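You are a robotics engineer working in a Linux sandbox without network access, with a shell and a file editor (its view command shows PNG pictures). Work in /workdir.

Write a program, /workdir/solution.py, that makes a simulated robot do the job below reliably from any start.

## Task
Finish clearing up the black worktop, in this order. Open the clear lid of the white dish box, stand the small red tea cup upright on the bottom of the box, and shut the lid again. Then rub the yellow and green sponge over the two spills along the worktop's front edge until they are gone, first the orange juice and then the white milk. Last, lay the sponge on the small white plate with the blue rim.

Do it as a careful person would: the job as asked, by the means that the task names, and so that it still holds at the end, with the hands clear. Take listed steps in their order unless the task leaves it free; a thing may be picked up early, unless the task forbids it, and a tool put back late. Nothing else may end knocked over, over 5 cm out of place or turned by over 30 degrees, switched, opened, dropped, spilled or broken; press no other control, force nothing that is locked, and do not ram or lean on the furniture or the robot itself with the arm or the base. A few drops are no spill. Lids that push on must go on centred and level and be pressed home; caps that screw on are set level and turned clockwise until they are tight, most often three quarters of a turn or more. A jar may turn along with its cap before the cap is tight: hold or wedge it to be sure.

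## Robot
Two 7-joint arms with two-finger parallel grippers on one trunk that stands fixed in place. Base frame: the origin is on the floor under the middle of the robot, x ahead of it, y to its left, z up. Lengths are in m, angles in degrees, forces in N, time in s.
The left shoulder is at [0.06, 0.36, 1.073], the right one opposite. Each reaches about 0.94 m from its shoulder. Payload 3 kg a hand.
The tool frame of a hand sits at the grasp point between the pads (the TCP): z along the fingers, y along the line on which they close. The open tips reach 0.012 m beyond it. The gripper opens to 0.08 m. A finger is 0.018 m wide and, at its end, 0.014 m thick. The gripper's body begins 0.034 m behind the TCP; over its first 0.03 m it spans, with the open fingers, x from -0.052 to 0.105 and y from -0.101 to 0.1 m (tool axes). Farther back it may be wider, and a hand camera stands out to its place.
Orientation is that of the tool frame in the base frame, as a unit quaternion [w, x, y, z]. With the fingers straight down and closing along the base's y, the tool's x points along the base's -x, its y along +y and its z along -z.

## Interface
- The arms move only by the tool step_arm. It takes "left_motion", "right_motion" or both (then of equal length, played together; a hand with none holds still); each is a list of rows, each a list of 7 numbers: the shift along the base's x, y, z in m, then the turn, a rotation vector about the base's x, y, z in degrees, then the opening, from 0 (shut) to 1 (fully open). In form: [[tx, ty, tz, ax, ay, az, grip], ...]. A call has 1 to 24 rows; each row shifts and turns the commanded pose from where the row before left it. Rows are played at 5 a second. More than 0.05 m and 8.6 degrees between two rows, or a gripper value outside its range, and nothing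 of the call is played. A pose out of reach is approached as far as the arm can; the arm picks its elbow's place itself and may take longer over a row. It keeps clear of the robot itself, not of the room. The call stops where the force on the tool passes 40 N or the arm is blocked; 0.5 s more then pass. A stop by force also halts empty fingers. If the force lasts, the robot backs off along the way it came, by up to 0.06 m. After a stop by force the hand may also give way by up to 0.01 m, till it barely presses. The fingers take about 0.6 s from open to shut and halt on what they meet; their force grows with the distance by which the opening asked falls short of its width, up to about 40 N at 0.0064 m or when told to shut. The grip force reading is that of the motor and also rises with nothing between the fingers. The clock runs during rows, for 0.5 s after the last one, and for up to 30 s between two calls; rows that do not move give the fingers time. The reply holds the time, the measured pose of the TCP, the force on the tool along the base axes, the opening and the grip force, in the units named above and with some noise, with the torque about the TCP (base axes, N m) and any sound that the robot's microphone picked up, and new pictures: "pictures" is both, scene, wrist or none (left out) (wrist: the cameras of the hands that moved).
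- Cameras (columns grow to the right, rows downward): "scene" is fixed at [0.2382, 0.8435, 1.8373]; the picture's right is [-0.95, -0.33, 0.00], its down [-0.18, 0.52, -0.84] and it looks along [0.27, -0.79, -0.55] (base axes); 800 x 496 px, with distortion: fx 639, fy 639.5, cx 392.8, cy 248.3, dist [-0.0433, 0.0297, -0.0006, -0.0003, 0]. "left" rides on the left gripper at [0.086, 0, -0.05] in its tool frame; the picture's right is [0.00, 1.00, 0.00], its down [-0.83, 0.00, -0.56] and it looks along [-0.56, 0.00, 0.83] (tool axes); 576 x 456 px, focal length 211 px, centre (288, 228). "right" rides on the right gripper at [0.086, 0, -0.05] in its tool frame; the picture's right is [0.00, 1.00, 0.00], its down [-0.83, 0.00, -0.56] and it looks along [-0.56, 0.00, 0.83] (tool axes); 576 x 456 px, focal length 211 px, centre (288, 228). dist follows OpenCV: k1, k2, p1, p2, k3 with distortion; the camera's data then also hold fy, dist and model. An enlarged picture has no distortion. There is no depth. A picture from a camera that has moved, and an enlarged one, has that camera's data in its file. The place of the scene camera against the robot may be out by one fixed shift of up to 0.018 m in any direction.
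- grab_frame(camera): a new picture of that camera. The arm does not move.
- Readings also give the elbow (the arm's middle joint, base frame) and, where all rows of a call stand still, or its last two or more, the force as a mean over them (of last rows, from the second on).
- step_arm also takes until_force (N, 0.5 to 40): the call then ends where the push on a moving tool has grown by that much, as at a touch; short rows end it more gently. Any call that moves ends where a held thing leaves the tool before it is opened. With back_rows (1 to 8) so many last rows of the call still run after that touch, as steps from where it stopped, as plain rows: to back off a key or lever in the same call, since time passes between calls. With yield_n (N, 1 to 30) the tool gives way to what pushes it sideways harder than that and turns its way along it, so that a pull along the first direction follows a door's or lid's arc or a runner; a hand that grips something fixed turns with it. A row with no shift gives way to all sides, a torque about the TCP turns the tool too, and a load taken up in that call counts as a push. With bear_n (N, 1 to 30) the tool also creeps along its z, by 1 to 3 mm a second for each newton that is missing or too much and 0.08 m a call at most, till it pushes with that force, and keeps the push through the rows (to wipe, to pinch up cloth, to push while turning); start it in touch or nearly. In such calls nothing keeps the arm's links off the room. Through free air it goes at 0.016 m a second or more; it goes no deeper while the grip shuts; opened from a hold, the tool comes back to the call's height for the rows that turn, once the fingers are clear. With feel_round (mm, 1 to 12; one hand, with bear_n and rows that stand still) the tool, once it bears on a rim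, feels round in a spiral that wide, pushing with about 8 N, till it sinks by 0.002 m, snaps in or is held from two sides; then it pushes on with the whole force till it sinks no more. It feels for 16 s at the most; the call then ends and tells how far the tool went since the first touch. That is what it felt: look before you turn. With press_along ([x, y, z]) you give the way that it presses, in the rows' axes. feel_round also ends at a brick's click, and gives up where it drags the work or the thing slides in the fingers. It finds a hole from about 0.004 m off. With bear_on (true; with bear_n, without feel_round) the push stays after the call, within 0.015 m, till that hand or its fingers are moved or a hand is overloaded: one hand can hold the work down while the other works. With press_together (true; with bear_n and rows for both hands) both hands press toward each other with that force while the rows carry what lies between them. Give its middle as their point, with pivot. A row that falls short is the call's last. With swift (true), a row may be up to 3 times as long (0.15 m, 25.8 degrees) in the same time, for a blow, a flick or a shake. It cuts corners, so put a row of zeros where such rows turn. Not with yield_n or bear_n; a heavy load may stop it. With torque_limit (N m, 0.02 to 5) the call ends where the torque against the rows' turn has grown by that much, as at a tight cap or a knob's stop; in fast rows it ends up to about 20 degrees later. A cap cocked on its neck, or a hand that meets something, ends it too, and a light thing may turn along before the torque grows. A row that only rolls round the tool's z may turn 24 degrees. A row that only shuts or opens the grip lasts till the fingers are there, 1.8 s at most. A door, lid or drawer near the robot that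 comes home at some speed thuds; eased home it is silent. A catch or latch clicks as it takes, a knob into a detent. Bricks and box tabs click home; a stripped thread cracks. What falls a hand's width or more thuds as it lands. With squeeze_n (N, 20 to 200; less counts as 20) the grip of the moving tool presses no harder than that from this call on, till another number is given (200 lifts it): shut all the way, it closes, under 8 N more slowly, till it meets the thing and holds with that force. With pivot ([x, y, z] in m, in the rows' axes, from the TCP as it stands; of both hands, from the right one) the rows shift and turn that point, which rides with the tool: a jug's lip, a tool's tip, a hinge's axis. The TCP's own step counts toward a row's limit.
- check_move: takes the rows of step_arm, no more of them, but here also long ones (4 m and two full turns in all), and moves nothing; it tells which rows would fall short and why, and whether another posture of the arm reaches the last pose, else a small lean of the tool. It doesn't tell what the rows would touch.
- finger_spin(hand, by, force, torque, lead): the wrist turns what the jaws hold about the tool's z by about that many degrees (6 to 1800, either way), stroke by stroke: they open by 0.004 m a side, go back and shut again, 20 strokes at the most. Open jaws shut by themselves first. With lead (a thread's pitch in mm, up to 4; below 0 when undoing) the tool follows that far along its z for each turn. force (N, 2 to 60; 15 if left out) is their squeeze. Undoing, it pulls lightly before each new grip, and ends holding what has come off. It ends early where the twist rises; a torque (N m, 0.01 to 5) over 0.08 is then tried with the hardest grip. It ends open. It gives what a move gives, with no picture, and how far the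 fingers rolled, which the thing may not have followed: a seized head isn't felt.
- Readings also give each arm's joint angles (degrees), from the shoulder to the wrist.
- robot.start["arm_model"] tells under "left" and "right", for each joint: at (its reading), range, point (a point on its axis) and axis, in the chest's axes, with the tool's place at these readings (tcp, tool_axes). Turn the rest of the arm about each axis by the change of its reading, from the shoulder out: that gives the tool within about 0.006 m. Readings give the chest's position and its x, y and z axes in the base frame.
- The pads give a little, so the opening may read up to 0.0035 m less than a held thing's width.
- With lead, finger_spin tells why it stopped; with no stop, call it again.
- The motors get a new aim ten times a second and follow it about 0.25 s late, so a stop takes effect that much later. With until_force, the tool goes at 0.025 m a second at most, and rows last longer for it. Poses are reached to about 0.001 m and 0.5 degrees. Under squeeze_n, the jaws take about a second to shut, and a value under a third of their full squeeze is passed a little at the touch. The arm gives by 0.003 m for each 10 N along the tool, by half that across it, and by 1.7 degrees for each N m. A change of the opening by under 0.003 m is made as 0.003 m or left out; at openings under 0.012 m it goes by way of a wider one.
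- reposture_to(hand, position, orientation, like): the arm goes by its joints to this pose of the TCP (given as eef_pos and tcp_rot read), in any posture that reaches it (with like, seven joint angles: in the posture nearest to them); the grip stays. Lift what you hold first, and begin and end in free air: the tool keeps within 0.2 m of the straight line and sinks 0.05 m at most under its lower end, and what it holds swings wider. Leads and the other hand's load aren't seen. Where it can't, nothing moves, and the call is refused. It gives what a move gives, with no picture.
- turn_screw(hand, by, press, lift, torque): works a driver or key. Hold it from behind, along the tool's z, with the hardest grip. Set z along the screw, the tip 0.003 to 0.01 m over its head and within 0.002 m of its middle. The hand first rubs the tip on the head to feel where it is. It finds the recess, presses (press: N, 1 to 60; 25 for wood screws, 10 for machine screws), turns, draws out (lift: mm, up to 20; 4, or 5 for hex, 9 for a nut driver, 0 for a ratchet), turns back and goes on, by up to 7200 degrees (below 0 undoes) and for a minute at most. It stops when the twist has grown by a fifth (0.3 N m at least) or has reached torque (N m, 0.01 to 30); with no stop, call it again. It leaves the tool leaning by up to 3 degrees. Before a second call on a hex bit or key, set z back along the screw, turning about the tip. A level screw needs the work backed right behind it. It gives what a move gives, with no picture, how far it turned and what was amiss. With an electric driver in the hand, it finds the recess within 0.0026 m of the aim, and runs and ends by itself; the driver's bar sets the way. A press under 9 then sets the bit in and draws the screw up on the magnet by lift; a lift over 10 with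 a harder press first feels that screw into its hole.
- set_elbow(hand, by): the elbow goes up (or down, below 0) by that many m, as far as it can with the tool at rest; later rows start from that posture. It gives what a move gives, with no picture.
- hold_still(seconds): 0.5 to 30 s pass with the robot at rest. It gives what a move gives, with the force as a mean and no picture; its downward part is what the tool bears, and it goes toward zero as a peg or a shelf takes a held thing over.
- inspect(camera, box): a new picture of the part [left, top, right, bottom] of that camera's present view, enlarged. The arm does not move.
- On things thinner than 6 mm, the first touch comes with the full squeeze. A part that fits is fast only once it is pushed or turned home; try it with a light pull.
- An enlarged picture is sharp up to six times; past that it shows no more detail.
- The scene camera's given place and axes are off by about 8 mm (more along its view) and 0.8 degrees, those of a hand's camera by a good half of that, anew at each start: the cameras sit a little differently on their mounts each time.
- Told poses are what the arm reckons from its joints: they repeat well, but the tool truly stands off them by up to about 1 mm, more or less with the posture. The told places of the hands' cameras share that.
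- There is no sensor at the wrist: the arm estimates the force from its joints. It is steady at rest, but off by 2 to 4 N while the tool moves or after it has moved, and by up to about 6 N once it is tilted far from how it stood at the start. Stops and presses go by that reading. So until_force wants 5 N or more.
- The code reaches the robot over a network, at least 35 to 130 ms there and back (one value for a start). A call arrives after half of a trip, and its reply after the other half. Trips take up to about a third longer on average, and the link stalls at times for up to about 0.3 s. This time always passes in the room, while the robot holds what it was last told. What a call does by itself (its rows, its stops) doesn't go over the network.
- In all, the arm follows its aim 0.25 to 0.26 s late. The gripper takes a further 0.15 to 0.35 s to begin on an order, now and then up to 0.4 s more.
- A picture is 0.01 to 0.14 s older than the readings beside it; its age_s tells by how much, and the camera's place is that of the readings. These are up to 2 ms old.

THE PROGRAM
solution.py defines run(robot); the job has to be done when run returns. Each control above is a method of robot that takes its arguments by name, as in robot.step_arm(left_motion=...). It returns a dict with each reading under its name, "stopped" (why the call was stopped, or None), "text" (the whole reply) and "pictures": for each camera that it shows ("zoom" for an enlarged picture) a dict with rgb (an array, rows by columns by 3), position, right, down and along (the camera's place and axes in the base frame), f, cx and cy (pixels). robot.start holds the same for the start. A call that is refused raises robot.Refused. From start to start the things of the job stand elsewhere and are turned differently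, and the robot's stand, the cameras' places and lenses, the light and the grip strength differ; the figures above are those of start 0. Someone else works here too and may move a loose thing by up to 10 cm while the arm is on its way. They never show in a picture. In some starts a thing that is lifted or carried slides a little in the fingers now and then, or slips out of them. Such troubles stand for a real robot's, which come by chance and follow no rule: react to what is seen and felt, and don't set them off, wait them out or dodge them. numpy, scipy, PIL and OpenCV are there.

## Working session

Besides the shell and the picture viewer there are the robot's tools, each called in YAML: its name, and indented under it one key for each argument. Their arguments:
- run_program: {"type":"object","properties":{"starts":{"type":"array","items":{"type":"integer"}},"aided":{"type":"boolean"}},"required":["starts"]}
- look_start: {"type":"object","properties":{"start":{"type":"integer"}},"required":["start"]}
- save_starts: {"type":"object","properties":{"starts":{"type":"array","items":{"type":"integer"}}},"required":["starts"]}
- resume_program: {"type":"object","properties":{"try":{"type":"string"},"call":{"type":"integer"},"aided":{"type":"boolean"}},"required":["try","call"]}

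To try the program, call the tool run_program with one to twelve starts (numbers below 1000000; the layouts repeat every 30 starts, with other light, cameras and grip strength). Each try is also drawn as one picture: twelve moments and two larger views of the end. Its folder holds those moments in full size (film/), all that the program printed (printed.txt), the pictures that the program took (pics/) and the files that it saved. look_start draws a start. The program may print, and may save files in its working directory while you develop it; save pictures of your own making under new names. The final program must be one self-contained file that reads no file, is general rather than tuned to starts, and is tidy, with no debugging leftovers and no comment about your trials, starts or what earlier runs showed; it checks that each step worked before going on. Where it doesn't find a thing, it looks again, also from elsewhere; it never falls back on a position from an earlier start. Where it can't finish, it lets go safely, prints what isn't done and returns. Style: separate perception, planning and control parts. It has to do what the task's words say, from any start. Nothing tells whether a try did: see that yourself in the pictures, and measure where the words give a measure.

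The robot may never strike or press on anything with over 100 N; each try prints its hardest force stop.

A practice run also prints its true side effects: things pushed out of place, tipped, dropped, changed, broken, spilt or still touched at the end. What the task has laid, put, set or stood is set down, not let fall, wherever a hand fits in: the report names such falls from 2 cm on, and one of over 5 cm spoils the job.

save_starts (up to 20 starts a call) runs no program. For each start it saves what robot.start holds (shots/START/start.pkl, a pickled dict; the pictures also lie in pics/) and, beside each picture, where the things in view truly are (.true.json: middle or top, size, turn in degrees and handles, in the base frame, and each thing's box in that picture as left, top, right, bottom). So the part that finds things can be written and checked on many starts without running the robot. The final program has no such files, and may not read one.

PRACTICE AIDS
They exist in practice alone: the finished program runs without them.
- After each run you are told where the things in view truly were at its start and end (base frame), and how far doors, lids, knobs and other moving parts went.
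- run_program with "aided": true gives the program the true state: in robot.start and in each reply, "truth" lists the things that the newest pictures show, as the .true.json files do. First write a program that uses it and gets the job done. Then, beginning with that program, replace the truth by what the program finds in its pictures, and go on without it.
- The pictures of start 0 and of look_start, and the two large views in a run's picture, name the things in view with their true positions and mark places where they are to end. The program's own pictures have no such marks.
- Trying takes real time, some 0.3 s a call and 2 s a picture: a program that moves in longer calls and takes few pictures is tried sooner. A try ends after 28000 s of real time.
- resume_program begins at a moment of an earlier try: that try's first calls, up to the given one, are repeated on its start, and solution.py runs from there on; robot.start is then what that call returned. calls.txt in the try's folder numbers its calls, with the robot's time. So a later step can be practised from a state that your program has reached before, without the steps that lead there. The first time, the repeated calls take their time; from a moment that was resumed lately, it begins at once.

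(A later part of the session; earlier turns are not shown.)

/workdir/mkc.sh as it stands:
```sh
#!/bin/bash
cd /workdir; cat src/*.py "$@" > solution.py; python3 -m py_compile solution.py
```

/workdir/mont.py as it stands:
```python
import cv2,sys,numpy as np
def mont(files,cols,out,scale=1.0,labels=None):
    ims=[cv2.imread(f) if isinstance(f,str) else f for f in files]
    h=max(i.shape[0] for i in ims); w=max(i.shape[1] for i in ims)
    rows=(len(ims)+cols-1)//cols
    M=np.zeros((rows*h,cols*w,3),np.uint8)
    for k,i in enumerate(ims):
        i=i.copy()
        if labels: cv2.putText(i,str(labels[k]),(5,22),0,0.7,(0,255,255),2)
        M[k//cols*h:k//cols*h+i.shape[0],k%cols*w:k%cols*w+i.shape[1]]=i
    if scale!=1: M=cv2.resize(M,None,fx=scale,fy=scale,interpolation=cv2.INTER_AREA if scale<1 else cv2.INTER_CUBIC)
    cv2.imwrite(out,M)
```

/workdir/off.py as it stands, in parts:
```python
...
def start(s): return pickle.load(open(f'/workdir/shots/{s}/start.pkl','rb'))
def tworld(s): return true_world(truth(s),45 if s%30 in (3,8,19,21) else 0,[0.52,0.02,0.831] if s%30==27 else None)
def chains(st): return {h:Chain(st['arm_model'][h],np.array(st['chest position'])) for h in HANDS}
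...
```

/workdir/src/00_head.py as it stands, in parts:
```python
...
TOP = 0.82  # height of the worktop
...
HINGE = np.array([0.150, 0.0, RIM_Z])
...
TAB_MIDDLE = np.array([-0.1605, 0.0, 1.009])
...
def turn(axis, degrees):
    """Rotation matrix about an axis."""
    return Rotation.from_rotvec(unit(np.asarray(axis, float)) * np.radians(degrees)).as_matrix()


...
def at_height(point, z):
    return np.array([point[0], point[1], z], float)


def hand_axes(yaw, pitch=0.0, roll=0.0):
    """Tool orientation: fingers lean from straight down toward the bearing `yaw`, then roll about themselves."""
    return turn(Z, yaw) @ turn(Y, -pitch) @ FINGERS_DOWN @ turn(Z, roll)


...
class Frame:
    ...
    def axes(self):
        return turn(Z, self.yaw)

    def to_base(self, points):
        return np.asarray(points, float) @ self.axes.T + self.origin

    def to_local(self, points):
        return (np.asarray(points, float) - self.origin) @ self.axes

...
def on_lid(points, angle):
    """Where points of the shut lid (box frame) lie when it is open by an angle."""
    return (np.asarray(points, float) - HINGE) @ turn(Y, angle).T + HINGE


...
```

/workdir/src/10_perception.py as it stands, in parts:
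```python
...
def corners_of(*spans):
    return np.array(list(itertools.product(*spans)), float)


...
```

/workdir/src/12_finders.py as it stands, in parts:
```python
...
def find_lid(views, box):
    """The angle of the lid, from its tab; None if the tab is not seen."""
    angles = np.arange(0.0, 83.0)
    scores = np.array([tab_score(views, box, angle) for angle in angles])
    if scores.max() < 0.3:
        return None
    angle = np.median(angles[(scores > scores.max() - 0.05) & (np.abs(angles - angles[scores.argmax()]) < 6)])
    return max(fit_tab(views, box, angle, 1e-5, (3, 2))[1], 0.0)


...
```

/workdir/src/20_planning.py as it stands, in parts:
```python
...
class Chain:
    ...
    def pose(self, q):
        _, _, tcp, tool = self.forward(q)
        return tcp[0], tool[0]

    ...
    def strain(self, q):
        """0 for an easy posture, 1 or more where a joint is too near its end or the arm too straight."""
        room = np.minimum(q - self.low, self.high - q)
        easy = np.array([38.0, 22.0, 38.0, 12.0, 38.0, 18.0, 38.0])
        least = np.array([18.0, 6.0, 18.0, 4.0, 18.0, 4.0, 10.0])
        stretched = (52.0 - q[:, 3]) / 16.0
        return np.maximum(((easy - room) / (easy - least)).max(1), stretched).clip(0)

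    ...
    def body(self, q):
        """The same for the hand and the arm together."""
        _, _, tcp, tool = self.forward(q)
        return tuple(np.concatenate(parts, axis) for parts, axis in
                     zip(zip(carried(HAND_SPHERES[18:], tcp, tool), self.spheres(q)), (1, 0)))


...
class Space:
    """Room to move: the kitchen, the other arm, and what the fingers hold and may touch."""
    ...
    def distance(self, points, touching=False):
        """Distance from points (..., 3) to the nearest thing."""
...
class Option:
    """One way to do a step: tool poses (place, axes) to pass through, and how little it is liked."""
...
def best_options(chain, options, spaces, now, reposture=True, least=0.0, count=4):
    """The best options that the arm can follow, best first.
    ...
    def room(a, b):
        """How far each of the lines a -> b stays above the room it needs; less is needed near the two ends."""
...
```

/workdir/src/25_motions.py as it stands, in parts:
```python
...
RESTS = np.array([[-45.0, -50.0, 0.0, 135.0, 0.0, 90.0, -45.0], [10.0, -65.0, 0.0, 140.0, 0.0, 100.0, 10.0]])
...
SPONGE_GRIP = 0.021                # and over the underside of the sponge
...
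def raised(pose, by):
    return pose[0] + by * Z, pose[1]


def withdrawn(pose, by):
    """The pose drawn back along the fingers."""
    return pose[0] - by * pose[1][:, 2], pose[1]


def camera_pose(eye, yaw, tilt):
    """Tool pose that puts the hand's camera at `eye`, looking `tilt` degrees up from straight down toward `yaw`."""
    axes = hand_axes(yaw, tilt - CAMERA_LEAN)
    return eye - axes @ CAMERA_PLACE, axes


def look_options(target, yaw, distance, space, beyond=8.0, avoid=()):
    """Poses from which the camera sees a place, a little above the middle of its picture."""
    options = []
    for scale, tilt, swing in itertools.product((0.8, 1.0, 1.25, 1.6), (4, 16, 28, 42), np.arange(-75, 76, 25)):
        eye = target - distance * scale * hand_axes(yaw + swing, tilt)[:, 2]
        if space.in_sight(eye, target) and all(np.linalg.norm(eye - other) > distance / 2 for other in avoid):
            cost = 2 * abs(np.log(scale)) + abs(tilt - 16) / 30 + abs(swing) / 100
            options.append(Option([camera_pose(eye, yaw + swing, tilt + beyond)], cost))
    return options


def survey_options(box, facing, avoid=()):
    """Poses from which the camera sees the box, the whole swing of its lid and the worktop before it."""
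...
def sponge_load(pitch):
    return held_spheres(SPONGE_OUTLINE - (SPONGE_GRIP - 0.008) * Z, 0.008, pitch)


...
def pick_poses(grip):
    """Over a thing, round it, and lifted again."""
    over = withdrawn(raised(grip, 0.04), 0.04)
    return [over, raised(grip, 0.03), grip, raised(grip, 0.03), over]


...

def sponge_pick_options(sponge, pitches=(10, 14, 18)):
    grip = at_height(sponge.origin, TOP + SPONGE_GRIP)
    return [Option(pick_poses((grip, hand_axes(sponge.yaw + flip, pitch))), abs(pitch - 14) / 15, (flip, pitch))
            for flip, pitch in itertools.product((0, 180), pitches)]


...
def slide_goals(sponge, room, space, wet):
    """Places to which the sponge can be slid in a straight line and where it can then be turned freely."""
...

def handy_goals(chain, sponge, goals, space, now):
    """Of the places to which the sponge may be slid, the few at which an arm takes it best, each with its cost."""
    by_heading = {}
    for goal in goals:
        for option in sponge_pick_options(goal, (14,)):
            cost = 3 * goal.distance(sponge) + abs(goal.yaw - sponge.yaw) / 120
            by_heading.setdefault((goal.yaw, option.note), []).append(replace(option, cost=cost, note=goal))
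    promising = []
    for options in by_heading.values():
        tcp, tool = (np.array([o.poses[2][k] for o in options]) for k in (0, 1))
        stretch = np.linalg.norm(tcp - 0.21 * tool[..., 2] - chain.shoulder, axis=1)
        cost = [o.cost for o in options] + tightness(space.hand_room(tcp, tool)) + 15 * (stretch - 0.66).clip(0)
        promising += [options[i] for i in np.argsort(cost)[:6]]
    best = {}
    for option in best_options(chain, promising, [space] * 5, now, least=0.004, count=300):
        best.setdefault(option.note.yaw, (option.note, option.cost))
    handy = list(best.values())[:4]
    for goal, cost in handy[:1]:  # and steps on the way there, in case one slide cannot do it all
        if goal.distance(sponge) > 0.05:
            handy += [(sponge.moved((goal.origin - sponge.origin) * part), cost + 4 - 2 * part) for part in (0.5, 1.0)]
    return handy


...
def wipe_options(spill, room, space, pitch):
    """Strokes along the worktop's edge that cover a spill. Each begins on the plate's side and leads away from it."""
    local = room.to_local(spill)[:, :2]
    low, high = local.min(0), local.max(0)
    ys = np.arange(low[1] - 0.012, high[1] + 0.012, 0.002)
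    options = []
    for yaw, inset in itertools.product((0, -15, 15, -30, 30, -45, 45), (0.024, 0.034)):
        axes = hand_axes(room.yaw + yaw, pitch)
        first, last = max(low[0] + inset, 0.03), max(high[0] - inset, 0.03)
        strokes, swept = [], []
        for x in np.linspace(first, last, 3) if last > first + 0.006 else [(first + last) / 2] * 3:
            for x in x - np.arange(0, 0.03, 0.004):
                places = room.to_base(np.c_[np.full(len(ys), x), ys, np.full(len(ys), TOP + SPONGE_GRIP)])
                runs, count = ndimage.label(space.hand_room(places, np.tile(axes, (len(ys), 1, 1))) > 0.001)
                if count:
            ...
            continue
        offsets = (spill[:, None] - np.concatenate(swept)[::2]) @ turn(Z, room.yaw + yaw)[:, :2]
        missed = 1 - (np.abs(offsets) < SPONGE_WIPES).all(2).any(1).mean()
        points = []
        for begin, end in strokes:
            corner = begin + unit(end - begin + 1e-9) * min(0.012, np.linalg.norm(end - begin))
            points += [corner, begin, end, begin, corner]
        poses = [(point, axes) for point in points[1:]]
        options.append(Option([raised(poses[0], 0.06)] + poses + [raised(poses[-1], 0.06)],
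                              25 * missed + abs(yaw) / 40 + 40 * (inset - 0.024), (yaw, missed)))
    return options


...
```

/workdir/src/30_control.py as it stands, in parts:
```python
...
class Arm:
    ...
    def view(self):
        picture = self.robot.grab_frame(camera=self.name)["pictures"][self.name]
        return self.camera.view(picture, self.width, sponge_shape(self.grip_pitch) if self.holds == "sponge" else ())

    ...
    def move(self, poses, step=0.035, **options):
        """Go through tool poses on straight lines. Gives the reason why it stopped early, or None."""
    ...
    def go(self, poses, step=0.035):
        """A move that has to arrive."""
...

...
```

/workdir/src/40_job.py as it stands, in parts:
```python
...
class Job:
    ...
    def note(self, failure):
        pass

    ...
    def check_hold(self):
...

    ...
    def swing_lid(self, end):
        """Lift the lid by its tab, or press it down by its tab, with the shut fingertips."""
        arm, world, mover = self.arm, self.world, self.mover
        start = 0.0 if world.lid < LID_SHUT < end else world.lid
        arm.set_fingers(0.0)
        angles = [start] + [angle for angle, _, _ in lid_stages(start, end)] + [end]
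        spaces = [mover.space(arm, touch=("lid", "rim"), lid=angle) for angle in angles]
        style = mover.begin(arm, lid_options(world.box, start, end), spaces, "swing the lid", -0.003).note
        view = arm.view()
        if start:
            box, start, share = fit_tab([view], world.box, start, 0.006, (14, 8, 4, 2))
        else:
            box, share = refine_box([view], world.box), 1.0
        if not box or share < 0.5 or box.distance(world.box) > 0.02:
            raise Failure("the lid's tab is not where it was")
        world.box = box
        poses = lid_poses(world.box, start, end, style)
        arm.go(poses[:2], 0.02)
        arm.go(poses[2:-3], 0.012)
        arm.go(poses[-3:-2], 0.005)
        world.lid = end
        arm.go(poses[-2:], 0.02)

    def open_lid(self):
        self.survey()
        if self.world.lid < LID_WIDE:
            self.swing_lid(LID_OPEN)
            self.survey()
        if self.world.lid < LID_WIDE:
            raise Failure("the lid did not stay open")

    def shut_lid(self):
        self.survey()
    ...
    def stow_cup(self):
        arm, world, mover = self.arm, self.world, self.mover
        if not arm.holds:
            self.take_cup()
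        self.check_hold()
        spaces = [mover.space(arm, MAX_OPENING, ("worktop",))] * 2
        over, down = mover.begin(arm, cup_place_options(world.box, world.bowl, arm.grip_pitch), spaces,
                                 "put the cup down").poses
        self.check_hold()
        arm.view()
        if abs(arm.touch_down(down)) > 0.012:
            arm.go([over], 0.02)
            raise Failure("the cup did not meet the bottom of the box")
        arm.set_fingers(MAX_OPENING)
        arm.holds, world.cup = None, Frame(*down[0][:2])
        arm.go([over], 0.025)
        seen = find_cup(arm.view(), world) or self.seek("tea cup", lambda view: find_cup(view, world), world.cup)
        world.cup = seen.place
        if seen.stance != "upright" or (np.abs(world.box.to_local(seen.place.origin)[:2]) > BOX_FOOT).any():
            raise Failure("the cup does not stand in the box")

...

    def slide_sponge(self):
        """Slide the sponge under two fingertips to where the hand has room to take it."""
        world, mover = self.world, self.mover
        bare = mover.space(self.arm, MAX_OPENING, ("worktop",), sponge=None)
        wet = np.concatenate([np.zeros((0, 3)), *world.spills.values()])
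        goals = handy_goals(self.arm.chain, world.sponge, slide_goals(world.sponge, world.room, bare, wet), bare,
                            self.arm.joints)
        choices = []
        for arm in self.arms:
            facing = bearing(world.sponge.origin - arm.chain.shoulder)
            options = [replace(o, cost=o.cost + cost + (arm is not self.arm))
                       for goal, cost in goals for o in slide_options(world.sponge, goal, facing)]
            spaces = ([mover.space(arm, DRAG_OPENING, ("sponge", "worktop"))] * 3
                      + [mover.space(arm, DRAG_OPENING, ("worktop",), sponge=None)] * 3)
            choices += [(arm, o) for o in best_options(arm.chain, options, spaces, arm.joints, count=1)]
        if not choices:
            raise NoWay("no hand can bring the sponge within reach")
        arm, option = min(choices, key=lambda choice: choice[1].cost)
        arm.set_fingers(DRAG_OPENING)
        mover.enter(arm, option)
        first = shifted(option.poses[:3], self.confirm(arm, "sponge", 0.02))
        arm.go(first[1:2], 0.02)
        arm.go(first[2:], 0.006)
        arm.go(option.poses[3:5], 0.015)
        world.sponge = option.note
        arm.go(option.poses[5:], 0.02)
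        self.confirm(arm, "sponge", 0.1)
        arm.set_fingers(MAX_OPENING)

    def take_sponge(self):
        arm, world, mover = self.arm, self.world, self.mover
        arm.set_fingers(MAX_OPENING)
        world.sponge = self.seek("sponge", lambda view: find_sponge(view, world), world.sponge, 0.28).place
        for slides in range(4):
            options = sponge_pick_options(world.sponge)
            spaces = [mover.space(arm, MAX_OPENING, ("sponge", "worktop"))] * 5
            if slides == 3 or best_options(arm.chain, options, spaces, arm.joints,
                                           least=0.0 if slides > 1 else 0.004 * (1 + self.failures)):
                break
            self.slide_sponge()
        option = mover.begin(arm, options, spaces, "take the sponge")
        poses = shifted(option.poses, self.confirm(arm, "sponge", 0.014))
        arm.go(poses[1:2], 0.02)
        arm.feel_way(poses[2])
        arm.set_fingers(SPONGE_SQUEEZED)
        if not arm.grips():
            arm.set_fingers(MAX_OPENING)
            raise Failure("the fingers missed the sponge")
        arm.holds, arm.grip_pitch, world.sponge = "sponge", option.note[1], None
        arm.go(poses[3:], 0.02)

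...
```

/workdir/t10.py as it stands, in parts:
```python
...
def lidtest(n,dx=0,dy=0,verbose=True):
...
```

```bash
cd /workdir && for s in 103 112; do echo == $s;  awk '/STEP wipe up the orange/,/STEP wipe up the white/' runs/026_start$s/log.txt | tail -18 | grep -v RETRY | cut -c1-170 ; done; grep -l "near the robot" runs/02*/log.txt
```

```text
== 103
136 218.9 step_arm right {} [0.3975, -0.2984, 0.8558] F [0.8, -0.7, -0.2] w 0.0374 8.0 q [8.0, -6.3, -1.5, 167.3, -47.2, 15.1, 97.3]  {}
137 220.8 step_arm right {'until_force': 5} [0.3972, -0.2979, 0.8402] F [-0.8, 0.4, 0.8] w 0.0374 8.1 q [6.1, -2.1, -1.0, 165.8, -55.1, 13.0, 104.1] stopped in row 6 (rig
138 226.1 step_arm right {} [0.4096, -0.4194, 0.84] F [0.4, 1.8, 1.2] w 0.0374 8.1 q [-6.6, 0.3, -12.3, 164.2, -64.3, 6.7, 89.8]  {}
139 231.5 step_arm right {} [0.4233, -0.3, 0.8403] F [-0.6, -1.2, 1.1] w 0.0374 7.7 q [5.0, 0.9, -0.2, 161.9, -53.3, 13.6, 101.7]  {}
140 232.2 step_arm right {} [0.423, -0.3111, 0.8398] F [-0.1, 2.2, 1.4] w 0.0374 8.0 q [3.9, 0.8, -1.4, 162.3, -54.4, 12.7, 100.6]  {}
141 233.6 step_arm right {} [0.423, -0.3121, 0.9003] F [-1.1, 0.3, -0.9] w 0.0374 7.8 q [9.1, -13.3, -2.1, 165.6, -31.9, 22.2, 81.3]  {}
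142 249.1 hold_still right {} [0.4229, -0.3122, 0.9003] F [-1.2, 0.1, -0.7] w 0.0374 8.0 q [9.0, -13.4, -2.1, 165.6, -32.0, 22.2, 81.4]  {}
143 251.3 reposture_to right {} [0.3553, -0.3277, 0.9604] F [-0.5, 1.8, -1.2] w 0.0374 7.7 q [24.3, -26.3, -4.0, 162.7, -32.4, 63.5, 42.8]  {}
144 253.7 reposture_to right {} [0.377, -0.4544, 1.0979] F [-0.7, 0.3, -0.5] w 0.0374 7.8 q [8.4, -55.4, -33.3, 159.7, -5.4, 58.1, 20.8]  {}
145 255.0 reposture_to right {} [0.4291, -0.3603, 1.0461] F [-0.8, -1.2, -1.1] w 0.0374 8.0 q [15.3, -35.4, -14.1, 157.1, -15.3, 51.5, 37.7]  {}
146 256.5 step_arm right {} [0.4291, -0.3618, 1.0462] F [0.2, -0.9, -1.7] w 0.0374 8.2 q [15.3, -35.4, -14.3, 157.0, -15.2, 51.6, 37.3]  {}
   view 25 look<spill_left
       find_plate None
148 259.8 step_arm right {} [0.4103, -0.3587, 1.1205] F [-0.8, 0.5, -0.8] w 0.0374 7.7 q [34.3, -48.3, -30.7, 149.5, -18.8, 69.0, -32.6]  {}
   view 26 look<spill_left
       find_plate None
       find_rest 0
STEP wipe up the white milk
== 112
   view 20 look<spill_left
       find_plate None
       find_rest 833
112 179.2 step_arm right {} [0.4159, -0.3248, 0.9006] F [0.7, -0.8, 1.5] w 0.0386 7.4 q [45.6, -20.9, -50.7, 167.2, -58.3, 21.7, 64.1]  {}
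113 180.3 step_arm right {} [0.4149, -0.3252, 0.856] F [1.3, -2.4, 1.6] w 0.0386 7.4 q [46.8, -4.8, -52.3, 166.0, -60.0, 6.9, 68.5]  {}
114 182.3 step_arm right {'until_force': 5} [0.415, -0.3253, 0.8388] F [2.8, -2.1, 3.1] w 0.0386 7.5 q [46.5, 2.2, -51.8, 164.9, -61.7, 0.8, 71.7] stopped in row 7 (right
115 187.6 step_arm right {} [0.4196, -0.3363, 0.8389] F [2.1, -0.3, 4.3] w 0.0386 7.4 q [50.4, 3.6, -57.8, 164.7, -61.3, -1.4, 69.3]  {}
116 190.8 step_arm right {} [0.4232, -0.3362, 0.8389] F [1.0, -1.0, 4.4] w 0.0386 7.7 q [48.2, 3.9, -55.1, 164.4, -58.7, -1.4, 67.3]  {}
117 192.2 step_arm right {} [0.4239, -0.3367, 0.9005] F [0.5, -0.4, 0.0] w 0.0386 7.5 q [48.4, -21.0, -55.6, 165.8, -59.7, 22.2, 62.7]  {}
118 207.7 hold_still right {} [0.4239, -0.3367, 0.9005] F [0.5, -0.5, 0.2] w 0.0386 7.2 q [48.4, -21.0, -55.6, 165.8, -59.7, 22.1, 62.7]  {}
119 210.0 step_arm right {} [0.409, -0.3516, 1.1206] F [2.0, -0.9, 1.2] w 0.0386 8.2 q [49.3, -56.4, -37.7, 150.0, -35.4, 74.4, 32.1]  {}
   view 21 look<spill_left
       find_plate Frame(x=0.4211583685523692, y=0.018305906313640916, yaw=-0.0784001683828095)
121 212.6 step_arm right {} [0.4127, -0.3568, 0.9961] F [2.4, 0.7, 1.0] w 0.0386 7.6 q [53.0, -67.9, -66.7, 163.3, -56.1, 56.1, -15.1]  {}
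   view 22 look<spill_left
       find_plate None
       find_rest 0
STEP wipe up the white milk
runs/021_start13/log.txt
runs/026_start103/log.txt
runs/026_start112/log.txt
```

```bash
cd /workdir && python3 - <<'E'
import re
def sub(f,a,b):
    s=open(f).read(); assert s.count(a)==1,(f,a,s.count(a)); open(f,'w').write(s.replace(a,b))
sub('src/25_motions.py','''    options = []
    for back, z, swing in itertools.product((0.39, 0.35, 0.44), (1.33, 1.28, 1.38), (0, -15, 15, -30, 30)):
        eye = at_height(box.origin - back * turn(Z, facing + swing)[:, 0], z)
        if all(np.linalg.norm(eye - other) > 0.08 for other in avoid):
            options.append(Option([camera_pose(eye, facing + swing, 50.0)],
                                  8 * abs(back - 0.39) + 8 * abs(z - 1.33) + abs(swing) / 30))
    return options
''','''    options, tabs = [], box.to_base([on_lid(TAB_MIDDLE, angle) for angle in (60, 70, 80)])
    for back, z, swing in itertools.product((0.39, 0.35, 0.44), (1.36, 1.32, 1.40), (0, -15, 15, -30, 30)):
        ahead = turn(Z, facing + swing)[:, 0]
        eye = at_height(box.origin - back * ahead, z)
        if all(np.linalg.norm(eye - other) > 0.08 for other in avoid):
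            highest = np.degrees(np.arctan2((tabs - eye) @ ahead, z - tabs[:, 2])).max()
            options.append(Option([camera_pose(eye, facing + swing, highest - 29)],
                                  8 * abs(back - 0.39) + 8 * abs(z - 1.36) + abs(swing) / 30))
    return options
''')
sub('src/12_finders.py','if scores.max() < 0.3:','if scores.max() < 0.62:')
sub('src/20_planning.py','easy = np.array([38.0, 22.0, 38.0, 12.0, 38.0, 18.0, 38.0])','easy = np.array([38.0, 22.0, 38.0, 14.0, 38.0, 18.0, 38.0])')
sub('src/20_planning.py','least = np.array([18.0, 6.0, 18.0, 4.0, 18.0, 4.0, 10.0])','least = np.array([18.0, 6.0, 18.0, 5.5, 18.0, 4.0, 10.0])')
sub('src/25_motions.py','ys = np.arange(low[1] - 0.012, high[1] + 0.012, 0.002)','ys = np.arange(min(low[1] - 0.012, high[1] - 0.06), max(high[1] + 0.012, low[1] + 0.03), 0.002)')
sub('src/25_motions.py','itertools.product((0, -15, 15, -30, 30, -45, 45), (0.024, 0.034))','itertools.product(np.arange(-60, 61, 15), (0.024, 0.034))')
sub('src/40_job.py','''        arm.go(poses[:2], 0.02)
        arm.go(poses[2:-3], 0.012)
        arm.go(poses[-3:-2], 0.005)
        world.lid = end
        arm.go(poses[-2:], 0.02)
''','''        try:
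            arm.go(poses[:2], 0.02)
            arm.go(poses[2:-3], 0.012)
            if end:
                arm.go(poses[-3:-2], 0.005)
            else:
                arm.go([raised(poses[-3], 0.009)], 0.005)
                arm.move(poses[-3:-2], 0.0015, until_force=6)
            arm.go(poses[-2:-1], 0.02)
        finally:
            tab = world.box.to_local(arm.pose[0]) - HINGE
            world.lid = float(np.clip(np.degrees(np.arctan2(tab[2], -tab[0])), min(start, end), max(start, end)))
            arm.move([withdrawn(arm.aim, 0.06)], 0.02)
        world.lid = end
''')
sub('src/40_job.py','''        self.check_hold()
        arm.view()
''','''        self.check_hold()
        arm.view()  # DEV
''')
E
cat t10.py; cat dev/truthworld.py
```

```text
from off import *
import sys
def lidtest(n,dx=0,dy=0,verbose=True):
    st=start(n); ch=chains(st); T=tworld(n); T.box=T.box.moved((dx,dy))
    h='left' if n in (3,8,19,21) else 'right'; o='left' if h=='right' else 'right'
    c,r=ch[o].body(RESTS[0]); other=(c[0],r); out=[]
    for s,e in ((0.,76.),(76.,0.)):
        angles=[s]+[a for a,_,_ in lid_stages(s,e)]+[e]
        spaces=[Space(replace(T,lid=a),other,0.0,("lid","rim")) for a in angles]
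        b=best_options(ch[h],lid_options(T.box,s,e),spaces,np.array([4,-46,0,129,0,81,5.]),least=-0.003,count=1000)
        out.append((len(b),b and (b[0].note,round(b[0].cost,1),round(b[0].clearance,4),b[0].posture.round())))
    return out
if __name__=='__main__':
  for n in (13,22):
    for dx in (-0.005,0,0.005): print(n,dx,*lidtest(n,dx),sep='\n   ')
def true_world(th, stand_yaw, plate_nominal=None):
    p=np.array(plate_nominal if plate_nominal is not None else th['plate']['centre'])
    o=p+turn(Z,stand_yaw)@np.array([0.485-0.57,-0.565+0.03,0])
    w=World(room=Frame(o[0],o[1],stand_yaw))
    update_world(w,th); return w
def update_world(w,th):
    if 'dish box lid' in th:
        l=th['dish box lid']; yaw=bearing(l['axis'])-90
        if abs(wrap(yaw-45))<1: yaw=45
        c=np.array(l['pivot'])-turn(Z,yaw)@HINGE
        w.box=Frame(c[0],c[1],yaw); w.lid=l['now']
        b=w.box.to_base([-0.03,-0.113,0]); w.bowl=Frame(b[0],b[1])
    if 'tea cup' in th: w.cup=Frame(*th['tea cup']['centre'][:2])
    if 'plate' in th: w.plate=Frame(*th['plate']['centre'][:2])
    if 'sponge' in th:
        c=np.array(th['sponge']['corners']); e=max([c[1]-c[0],c[2]-c[1]],key=lambda v:np.linalg.norm(v[:2]))
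        w.sponge=Frame(*th['sponge']['centre'][:2],bearing(e))
```

```bash
cd /workdir && sed -i 's/highest - 29)/highest - 31)/' src/25_motions.py && cat > t14.py <<'E'
from off import *
from t10 import lidtest
for n in (13,22,0): print(n,*lidtest(n,0),sep='\n   ')
for n in (13,22,0,3,25,9):
    st=start(n); ch=chains(st); T=tworld(n); h='left' if n in (3,8,19,21) else 'right'; o='left' if h=='right' else 'right'
    c,r=ch[o].body(RESTS[0]); other=(c[0],r)
    b=best_options(ch[h],survey_options(T.box,T.room.yaw),[Space(T,other)],RESTS[0],least=0.005,count=500); print(n,len(b),b and (b[0].cost,b[0].poses[0][0],b[0].posture.round()))
    T.cup=None;T.sponge=None
    for y in (0.16,0.385):
      sp=Space(T,other,0.038,('worktop',),sponge_load(14)); P=corners_of(np.arange(0.025,0.11,0.004),np.arange(y-0.05,y+0.05,0.004),[TOP]); P=P[np.hypot((P[:,0]-0.065)/0.042,(P[:,1]-y)/0.05)<1]
      b=best_options(ch[h],wipe_options(T.room.to_base(P),T.room,sp,14),[sp]*16,RESTS[0],count=500); print('   wipe',len(b),b and (b[0].note,b[0].cost,b[0].posture.round(),b[0].final.round()))
    P=corners_of([0.098,0.106],[0.436,0.442],[TOP]); b=best_options(ch[h],wipe_options(T.room.to_base(P),T.room,sp,14),[sp]*16,RESTS[0],count=500); print('   drop',len(b),b and (b[0].note,b[0].cost))
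E
python3 t14.py
```

```text
13
   (37, (((-45, -14, 52), (0, 25, 68)), 6.7, 0.0055, array([ 78., -25., -32., 168., -91.,  84.,  99.])))
   (160, (((0, 0, 52), (0, 25, 56)), 3.7, 0.0049, array([-44.,  -7.,  44., 105.,  44.,  34., -48.])))
22
   (37, (((-45, -14, 52), (0, 25, 68)), 6.7, 0.0055, array([ 78., -25., -32., 168., -92.,  84.,  99.])))
   (159, (((0, 0, 52), (0, 25, 56)), 3.7, 0.0049, array([-44.,  -7.,  44., 105.,  44.,  33., -48.])))
0
   (765, (((0, 0, 42), (0, 25, 68)), 3.3, 0.0093, array([ -5., -10.,  15., 157.,  27., -10., -18.])))
   (728, (((0, 14, 52), (0, 0, 56)), 2.1, 0.0075, array([ 2., 21., -0., 73., -2., 30.,  2.])))
13 298 (0.2964255380826013, array([ 0.347, -0.285,  1.339]), array([-13., -55.,  14., 127.,  12.,  89.,  -1.]))
   wipe 1 ((np.int64(-30), np.float64(0.0)), 5.119954576211601, array([-125.,   26.,  128.,  168.,  -63.,   32.,   89.]), array([-122.,   27.,  122.,  166.,  -65.,   33.,   88.]))
   wipe 56 ((np.int64(0), np.float64(0.0)), 3.651642937609722, array([-37., -62.,  90., 152.,  78.,  52.,  -6.]), array([-44., -61.,  91., 149.,  78.,  51., -11.]))
   drop 0 []
22 297 (0.2963606174294406, array([ 0.347, -0.285,  1.339]), array([-13., -55.,  14., 127.,  12.,  89.,  -1.]))
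   wipe 1 ((np.int64(-30), np.float64(0.0)), 5.0856514941681645, array([-125.,   27.,  127.,  168.,  -63.,   32.,   89.]), array([-122.,   27.,  122.,  166.,  -65.,   33.,   88.]))
   wipe 56 ((np.int64(0), np.float64(0.0)), 3.6513245787101147, array([-37., -62.,  90., 151.,  77.,  52.,  -6.]), array([-44., -60.,  91., 149.,  78.,  51., -11.]))
   drop 0 []
0 361 (0.36912467051573256, array([ 0.497, -0.335,  1.339]), array([-27., -32.,  21., 113.,  13.,  79.,  -8.]))
   wipe 95 ((np.int64(0), np.float64(0.0)), 0.6076830786298844, array([  1.,   2.,   0., 152.,  -2.,  13.,   3.]), array([ -2.,   6.,   2., 146.,  -1.,  14.,   1.]))
   wipe 101 ((np.int64(15), np.float64(0.0)), 3.4732200372063047, array([ 24.,   8.,  -0., 143.,  -8.,  16.,  16.]), array([ 20.,  11.,   2., 138.,  -6.,  17.,  12.]))
   drop 0 []
3 273 (0.7858394186565403, array([0.553, 0.15 , 1.339]), array([-16.,  -6.,  42.,  87., -13.,  92.,  70.]))
   wipe 85 ((np.int64(0), np.float64(0.0)), 1.0386857179085112, array([ 49.,  17., -27., 129., -11.,  32.,  77.]), array([ 45.,  20., -26., 124.,  -8.,  33.,  73.]))
   wipe 49 ((np.int64(15), np.float64(0.0)), 3.780215514629867, array([-60., -34.,  82., 158.,  41.,  31.,  45.]), array([-69., -30.,  86., 155.,  36.,  29.,  45.]))
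   drop 0 []
25 397 (0.4983069206464075, array([ 0.576, -0.258,  1.339]), array([-23., -17.,  29., 100.,   6.,  77.,   6.]))
   wipe 111 ((np.int64(0), np.float64(0.0)), 0.6789740536520896, array([  5.,  -5.,   2., 160.,  -9.,  11.,  16.]), array([ -4.,  -0.,  10., 154.,  -6.,  12.,  12.]))
   wipe 149 ((np.int64(15), np.float64(0.0)), 3.553504383246847, array([ 31.,   5.,   0., 146., -14.,  16.,  29.]), array([ 25.,   8.,   3., 142., -13.,  17.,  25.]))
   drop 146 ((np.int64(0), np.float64(0.0)), 3.046565837150534)
9 337 (0.33353987576596, array([ 0.433, -0.285,  1.33 ]), array([-34., -43.,  27., 117.,  21.,  90.,  -9.]))
   wipe 67 ((np.int64(30), np.float64(0.0)), 2.1426828187741793, array([-21., -14.,  38., 165.,  45.,  17., -55.]), array([-25.,  -8.,  37., 160.,  36.,  16., -52.]))
   wipe 123 ((np.int64(15), np.float64(0.0)), 3.594760489348874, array([ 31.,  -1.,   3., 154., -18.,  14.,  36.]), array([ 22.,   3.,   9., 150., -16.,  15.,  31.]))
   drop 132 ((np.int64(0), np.float64(0.0)), 3.0883871088024746)
```

```bash
cd /workdir && python3 - <<'E'
def sub(f,a,b):
    s=open(f).read(); assert s.count(a)==1,(f,a,s.count(a)); open(f,'w').write(s.replace(a,b))
sub('src/25_motions.py','''        options.append(Option([raised(poses[0], 0.06)] + poses + [raised(poses[-1], 0.06)],
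''','''        above = [(place + 0.06 * Z - max(room.to_local(place)[0] - 0.07, 0) * room.axes[:, 0], axes)
                 for place in (points[1], points[-1])]
        options.append(Option(above[:1] + poses + above[1:],
''')
sub('src/25_motions.py','(0.024, 0.034))','(0.024, 0.031, 0.038))')
sub('src/20_planning.py','18.0, 5.5, 18.0','18.0, 5.0, 18.0')
E
python3 t14.py | tail -24 | cut -c1-200
```

```text
13 298 (0.2964255380826013, array([ 0.347, -0.285,  1.339]), array([-13., -55.,  14., 127.,  12.,  89.,  -1.]))
   wipe 11 ((np.int64(-30), np.float64(0.0)), 4.270481478766549, array([-121.,   28.,  123.,  167.,  -65.,   34.,   90.]), array([-118.,   32.,  118.,  167.,  -69.,   38.,   90.]))
   wipe 93 ((np.int64(0), np.float64(0.0)), 3.597023111099505, array([-38., -59.,  90., 151.,  76.,  49.,  -6.]), array([-41., -57.,  91., 151.,  76.,  47.,  -9.]))
   drop 102 ((np.int64(0), np.float64(0.0)), 3.1467271469268123)
22 297 (0.2963606174294406, array([ 0.347, -0.285,  1.339]), array([-13., -55.,  14., 127.,  12.,  89.,  -1.]))
   wipe 11 ((np.int64(-30), np.float64(0.0)), 4.245877358777265, array([-120.,   28.,  122.,  167.,  -65.,   34.,   90.]), array([-118.,   32.,  117.,  167.,  -70.,   38.,   91.]))
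   wipe 93 ((np.int64(0), np.float64(0.0)), 3.597069566186517, array([-38., -59.,  91., 151.,  76.,  49.,  -6.]), array([-41., -57.,  91., 151.,  76.,  47.,  -9.]))
   drop 102 ((np.int64(0), np.float64(0.0)), 3.146511097341815)
0 361 (0.36912467051573256, array([ 0.497, -0.335,  1.339]), array([-27., -32.,  21., 113.,  13.,  79.,  -8.]))
   wipe 171 ((np.int64(0), np.float64(0.0)), 0.603789309325579, array([  1.,   2.,   0., 152.,  -2.,  13.,   3.]), array([ -2.,   4.,   2., 148.,  -1.,  14.,   1.]))
   wipe 176 ((np.int64(0), np.float64(0.0)), 3.4436649371893986, array([ 24.,   9.,   0., 140., -18.,  19.,  40.]), array([ 21.,  10.,   1., 139., -17.,  19.,  37.]))
   drop 183 ((np.int64(0), np.float64(0.0)), 3.0053807128520886)
3 273 (0.7858394186565403, array([0.553, 0.15 , 1.339]), array([-16.,  -6.,  42.,  87., -13.,  92.,  70.]))
   wipe 140 ((np.int64(0), np.float64(0.0)), 1.0330276680435677, array([ 49.,  17., -27., 129., -11.,  32.,  77.]), array([ 47.,  19., -26., 125.,  -8.,  33.,  74.]))
   wipe 77 ((np.int64(0), np.float64(0.0)), 3.6869444446402335, array([-57., -28.,  77., 161.,  38.,  24.,  31.]), array([-62., -23.,  79., 158.,  29.,  22.,  36.]))
   drop 81 ((np.int64(0), np.float64(0.0)), 3.237428908236345)
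25 397 (0.4983069206464075, array([ 0.576, -0.258,  1.339]), array([-23., -17.,  29., 100.,   6.,  77.,   6.]))
   wipe 168 ((np.int64(0), np.float64(0.0)), 0.6789740536520896, array([  5.,  -5.,   2., 160.,  -9.,  11.,  16.]), array([ -3.,  -2.,   9., 156.,  -6.,  12.,  12.]))
   wipe 222 ((np.int64(0), np.float64(0.0)), 3.5123965320968993, array([ 31.,   7.,   1., 143., -22.,  20.,  52.]), array([ 27.,   7.,   2., 142., -21.,  20.,  49.]))
   drop 210 ((np.int64(0), np.float64(0.0)), 3.073755852998557)
9 337 (0.33353987576596, array([ 0.433, -0.285,  1.33 ]), array([-34., -43.,  27., 117.,  21.,  90.,  -9.]))
   wipe 117 ((np.int64(30), np.float64(0.0)), 2.0675949697357656, array([-21., -14.,  38., 165.,  45.,  17., -55.]), array([-25., -10.,  38., 162.,  40.,  16., -54.]))
   wipe 188 ((np.int64(0), np.float64(0.0)), 3.5506697725647123, array([ 31.,   1.,   3., 150., -25.,  19.,  58.]), array([ 26.,   1.,   5., 150., -24.,  18.,  54.]))
   drop 189 ((np.int64(0), np.float64(0.0)), 3.113337594190095)
```

```bash
cd /workdir && cat > t15.py <<'E'
from off import *
for n in (13,0,3,1,2):
    st=start(n); ch=chains(st); T=tworld(n); h='left' if n in (3,8,19,21) else 'right'; o='left' if h=='right' else 'right'
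    c,r=ch[o].body(RESTS[0]); other=(c[0],r)
    T.cup=None;T.sponge=None; print(n,T.room)
    for pitch in (2,6,10,14):
      for y in (0.16,0.385):
        sp=Space(T,other,0.038,('worktop',),sponge_load(pitch)); P=corners_of(np.arange(0.02,0.115,0.004),np.arange(y-0.05,y+0.05,0.004),[TOP]); P=P[np.hypot((P[:,0]-0.067)/0.046,(P[:,1]-y)/0.05)<1]
        b=best_options(ch[h],wipe_options(T.room.to_base(P),T.room,sp,pitch),[sp]*16,RESTS[0],count=500); print('   ',pitch,len(b),b and (np.array(b[0].note),round(b[0].cost,1),round(b[0].clearance,3),b[0].posture.round()),end='')
      print()
E
python3 t15.py | sed 's/array//g'
```

```text
13 Frame(x=np.float64(0.335), y=np.float64(-0.5149999999999999), yaw=0)
    2 49 (([0., 0.]), 3.1, 0.014, ([-33., -24.,  52., 166.,  36.,  33., -14.]))    2 111 (([0., 0.]), 3.4, 0.002, ([-43., -48.,  88., 148.,  63.,  55.,  -3.]))
    6 5 (([-15.,   0.]), 4.4, 0.02, ([-126.,   25.,  128.,  167.,  -45.,   31.,   58.]))    6 103 (([0., 0.]), 3.4, 0.002, ([-40., -52.,  88., 149.,  68.,  53.,  -4.]))
    10 5 (([-30.,   0.]), 4.5, 0.012, ([ 45., -22., -41., 168., -46.,  28.,  76.]))    10 89 (([0., 0.]), 3.4, 0.002, ([-38., -57.,  89., 151.,  73.,  52.,  -5.]))
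    14 6 (([-30.,   0.]), 4.5, 0.015, ([ 44., -22., -40., 169., -55.,  27.,  84.]))    14 91 (([0., 0.]), 3.5, 0.002, ([-36., -62.,  90., 152.,  78.,  52.,  -6.]))
0 Frame(x=np.float64(0.485), y=np.float64(-0.565), yaw=0)
    2 95 (([15.,  0.]), 1.7, 0.014, ([  2.,   5.,  -0., 141.,   1.,  31., -14.]))    2 127 (([0., 0.]), 3.2, 0.002, ([ 25.,  10.,   0., 134.,  -2.,  34.,  26.]))
    6 118 (([0., 0.]), 0.8, 0.019, ([  2.,   3.,   0., 145.,  -0.,  25.,   2.]))    6 120 (([0., 0.]), 3.2, 0.002, ([ 25.,   9.,   0., 137.,  -5.,  29.,  30.]))
    10 117 (([0., 0.]), 0.6, 0.024, ([  1.,   2.,   0., 149.,  -1.,  19.,   2.]))    10 121 (([0., 0.]), 3.3, 0.002, ([ 25.,   9.,   0., 139., -11.,  23.,  35.]))
    14 162 (([0., 0.]), 0.6, 0.029, ([  1.,   2.,   0., 152.,  -2.,  13.,   3.]))    14 167 (([0., 0.]), 3.3, 0.002, ([ 24.,   8.,   0., 141., -18.,  19.,  41.]))
3 Frame(x=np.float64(0.7071980515339464), y=np.float64(-0.021406204335659373), yaw=45)
    2 99 (([0., 0.]), 1.6, 0.014, ([ 19.,  17.,   0., 124.,  -3.,  38.,  66.]))    2 107 (([0., 0.]), 3.4, 0.001, ([  6., -10.,   1., 160.,  -3.,  29.,  55.]))
    6 110 (([0., 0.]), 1.1, 0.019, ([ 20.,  16.,   0., 126.,  -9.,  36.,  73.]))    6 75 (([0., 0.]), 3.5, 0.001, ([  5., -10.,   3., 162., -10.,  26.,  61.]))
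    10 111 (([0., 0.]), 0.9, 0.023, ([ 21.,  15.,   0., 127., -16.,  35.,  80.]))    10 61 (([0., 0.]), 3.7, 0.001, ([  2., -11.,   6., 163., -18.,  23.,  68.]))
    14 132 (([0., 0.]), 1.0, 0.028, ([ 49.,  17., -27., 129., -11.,  32.,  77.]))    14 78 (([0., 0.]), 3.8, 0.001, ([-55., -29.,  77., 162.,  41.,  25.,  30.]))
1 Frame(x=np.float64(0.385), y=np.float64(-0.5149999999999999), yaw=0)
    2 90 (([0.   , 0.013]), 1.8, 0.014, ([  9.,  -8.,   0., 159.,  -1.,  28.,  10.]))    2 137 (([0., 0.]), 3.3, 0.002, ([ 36.,   2.,   0., 146.,  -2.,  31.,  38.]))
    6 83 (([0., 0.]), 1.2, 0.019, ([  9., -10.,   1., 163.,  -2.,  22.,  12.]))    6 139 (([0., 0.]), 3.3, 0.002, ([ 35.,   1.,   1., 148.,  -8.,  26.,  43.]))
    10 60 (([0., 0.]), 1.7, 0.025, ([  8., -11.,   2., 165.,  -5.,  16.,  14.]))    10 134 (([0., 0.]), 3.4, 0.002, ([ 34.,   1.,   2., 150., -16.,  22.,  50.]))
    14 72 (([30.,  0.]), 2.1, 0.019, ([-22., -13.,  39., 164.,  43.,  17., -54.]))    14 152 (([0., 0.]), 3.4, 0.002, ([ 31.,   0.,   4., 151., -26.,  19.,  59.]))
2 Frame(x=np.float64(0.385), y=np.float64(-0.565), yaw=0)
    2 82 (([0.   , 0.013]), 1.7, 0.014, ([  2.,  -9.,   0., 160.,  -0.,  28.,   2.]))    2 130 (([0., 0.]), 3.3, 0.002, ([ 30.,  -2.,   0., 151.,  -2.,  29.,  32.]))
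    6 93 (([0., 0.]), 1.2, 0.019, ([  2., -11.,   0., 164.,  -0.,  22.,   2.]))    6 106 (([0., 0.]), 3.3, 0.002, ([ -7.,  -4.,  39., 154.,  -2.,  24.,  33.]))
    10 57 (([0., 0.]), 1.8, 0.025, ([  2., -12.,   0., 166.,  -1.,  16.,   3.]))    10 93 (([0., 0.]), 3.4, 0.002, ([ -7.,  -4.,  39., 156.,  -7.,  20.,  38.]))
    14 69 (([15.,  0.]), 2.1, 0.027, ([-28., -14.,  37., 166.,  41.,  14., -44.]))    14 111 (([0., 0.]), 3.4, 0.002, ([ 23.,  -4.,   6., 157., -24.,  16.,  52.]))
```

```bash
cd /workdir && python3 - <<'E'
def sub(f,a,b):
    s=open(f).read(); assert s.count(a)==1,(f,a,s.count(a)); open(f,'w').write(s.replace(a,b))
sub('src/25_motions.py','''def sponge_pick_options(sponge, pitches=(10, 14, 18)):
    grip = at_height(sponge.origin, TOP + SPONGE_GRIP)
    return [Option(pick_poses((grip, hand_axes(sponge.yaw + flip, pitch))), abs(pitch - 14) / 15, (flip, pitch))
            for flip, pitch in itertools.product((0, 180), pitches)]
''','''def wiping_pitch(chain, spills):
    """How far the fingers should lean when wiping: the nearer a spill, the less, or the arm has to fold too far."""
    nearest = min(np.linalg.norm((spill.mean(0) - chain.shoulder)[:2]) for spill in spills)
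    return float(np.clip(80 * (nearest - 0.32), 2, 14))


def sponge_pick_options(sponge, pitch, changes=(-3, 0, 4)):
    grip = at_height(sponge.origin, TOP + SPONGE_GRIP)
    return [Option(pick_poses((grip, hand_axes(sponge.yaw + flip, pitch + change))), abs(change) / 10, pitch + change)
            for flip, change in itertools.product((0, 180), changes)]
''')
sub('src/25_motions.py','def handy_goals(chain, sponge, goals, space, now):','def handy_goals(chain, sponge, goals, pitch, space, now):')
sub('src/25_motions.py','''        for option in sponge_pick_options(goal, (14,)):
            cost = 3 * goal.distance(sponge) + abs(goal.yaw - sponge.yaw) / 120
            by_heading.setdefault((goal.yaw, option.note), [])''','''        for flip, option in enumerate(sponge_pick_options(goal, pitch, [0])):
            cost = 3 * goal.distance(sponge) + abs(goal.yaw - sponge.yaw) / 120
            by_heading.setdefault((goal.yaw, flip), [])''')
sub('src/40_job.py','def slide_sponge(self):','def slide_sponge(self, pitch):')
sub('src/40_job.py','''slide_goals(world.sponge, world.room, bare, wet), bare,
                            self.arm.joints)''','''slide_goals(world.sponge, world.room, bare, wet), pitch,
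                            bare, self.arm.joints)''')
sub('src/40_job.py','''        for slides in range(4):
            options = sponge_pick_options(world.sponge)''','''        pitch = wiping_pitch(arm.chain, world.spills.values())
        for slides in range(4):
            options = sponge_pick_options(world.sponge, pitch)''')
sub('src/40_job.py','self.slide_sponge()','self.slide_sponge(pitch)')
sub('src/40_job.py','"sponge", option.note[1], None','"sponge", option.note, None')
E
./mkc.sh dev/spy.py
```

```text
(no output)
```

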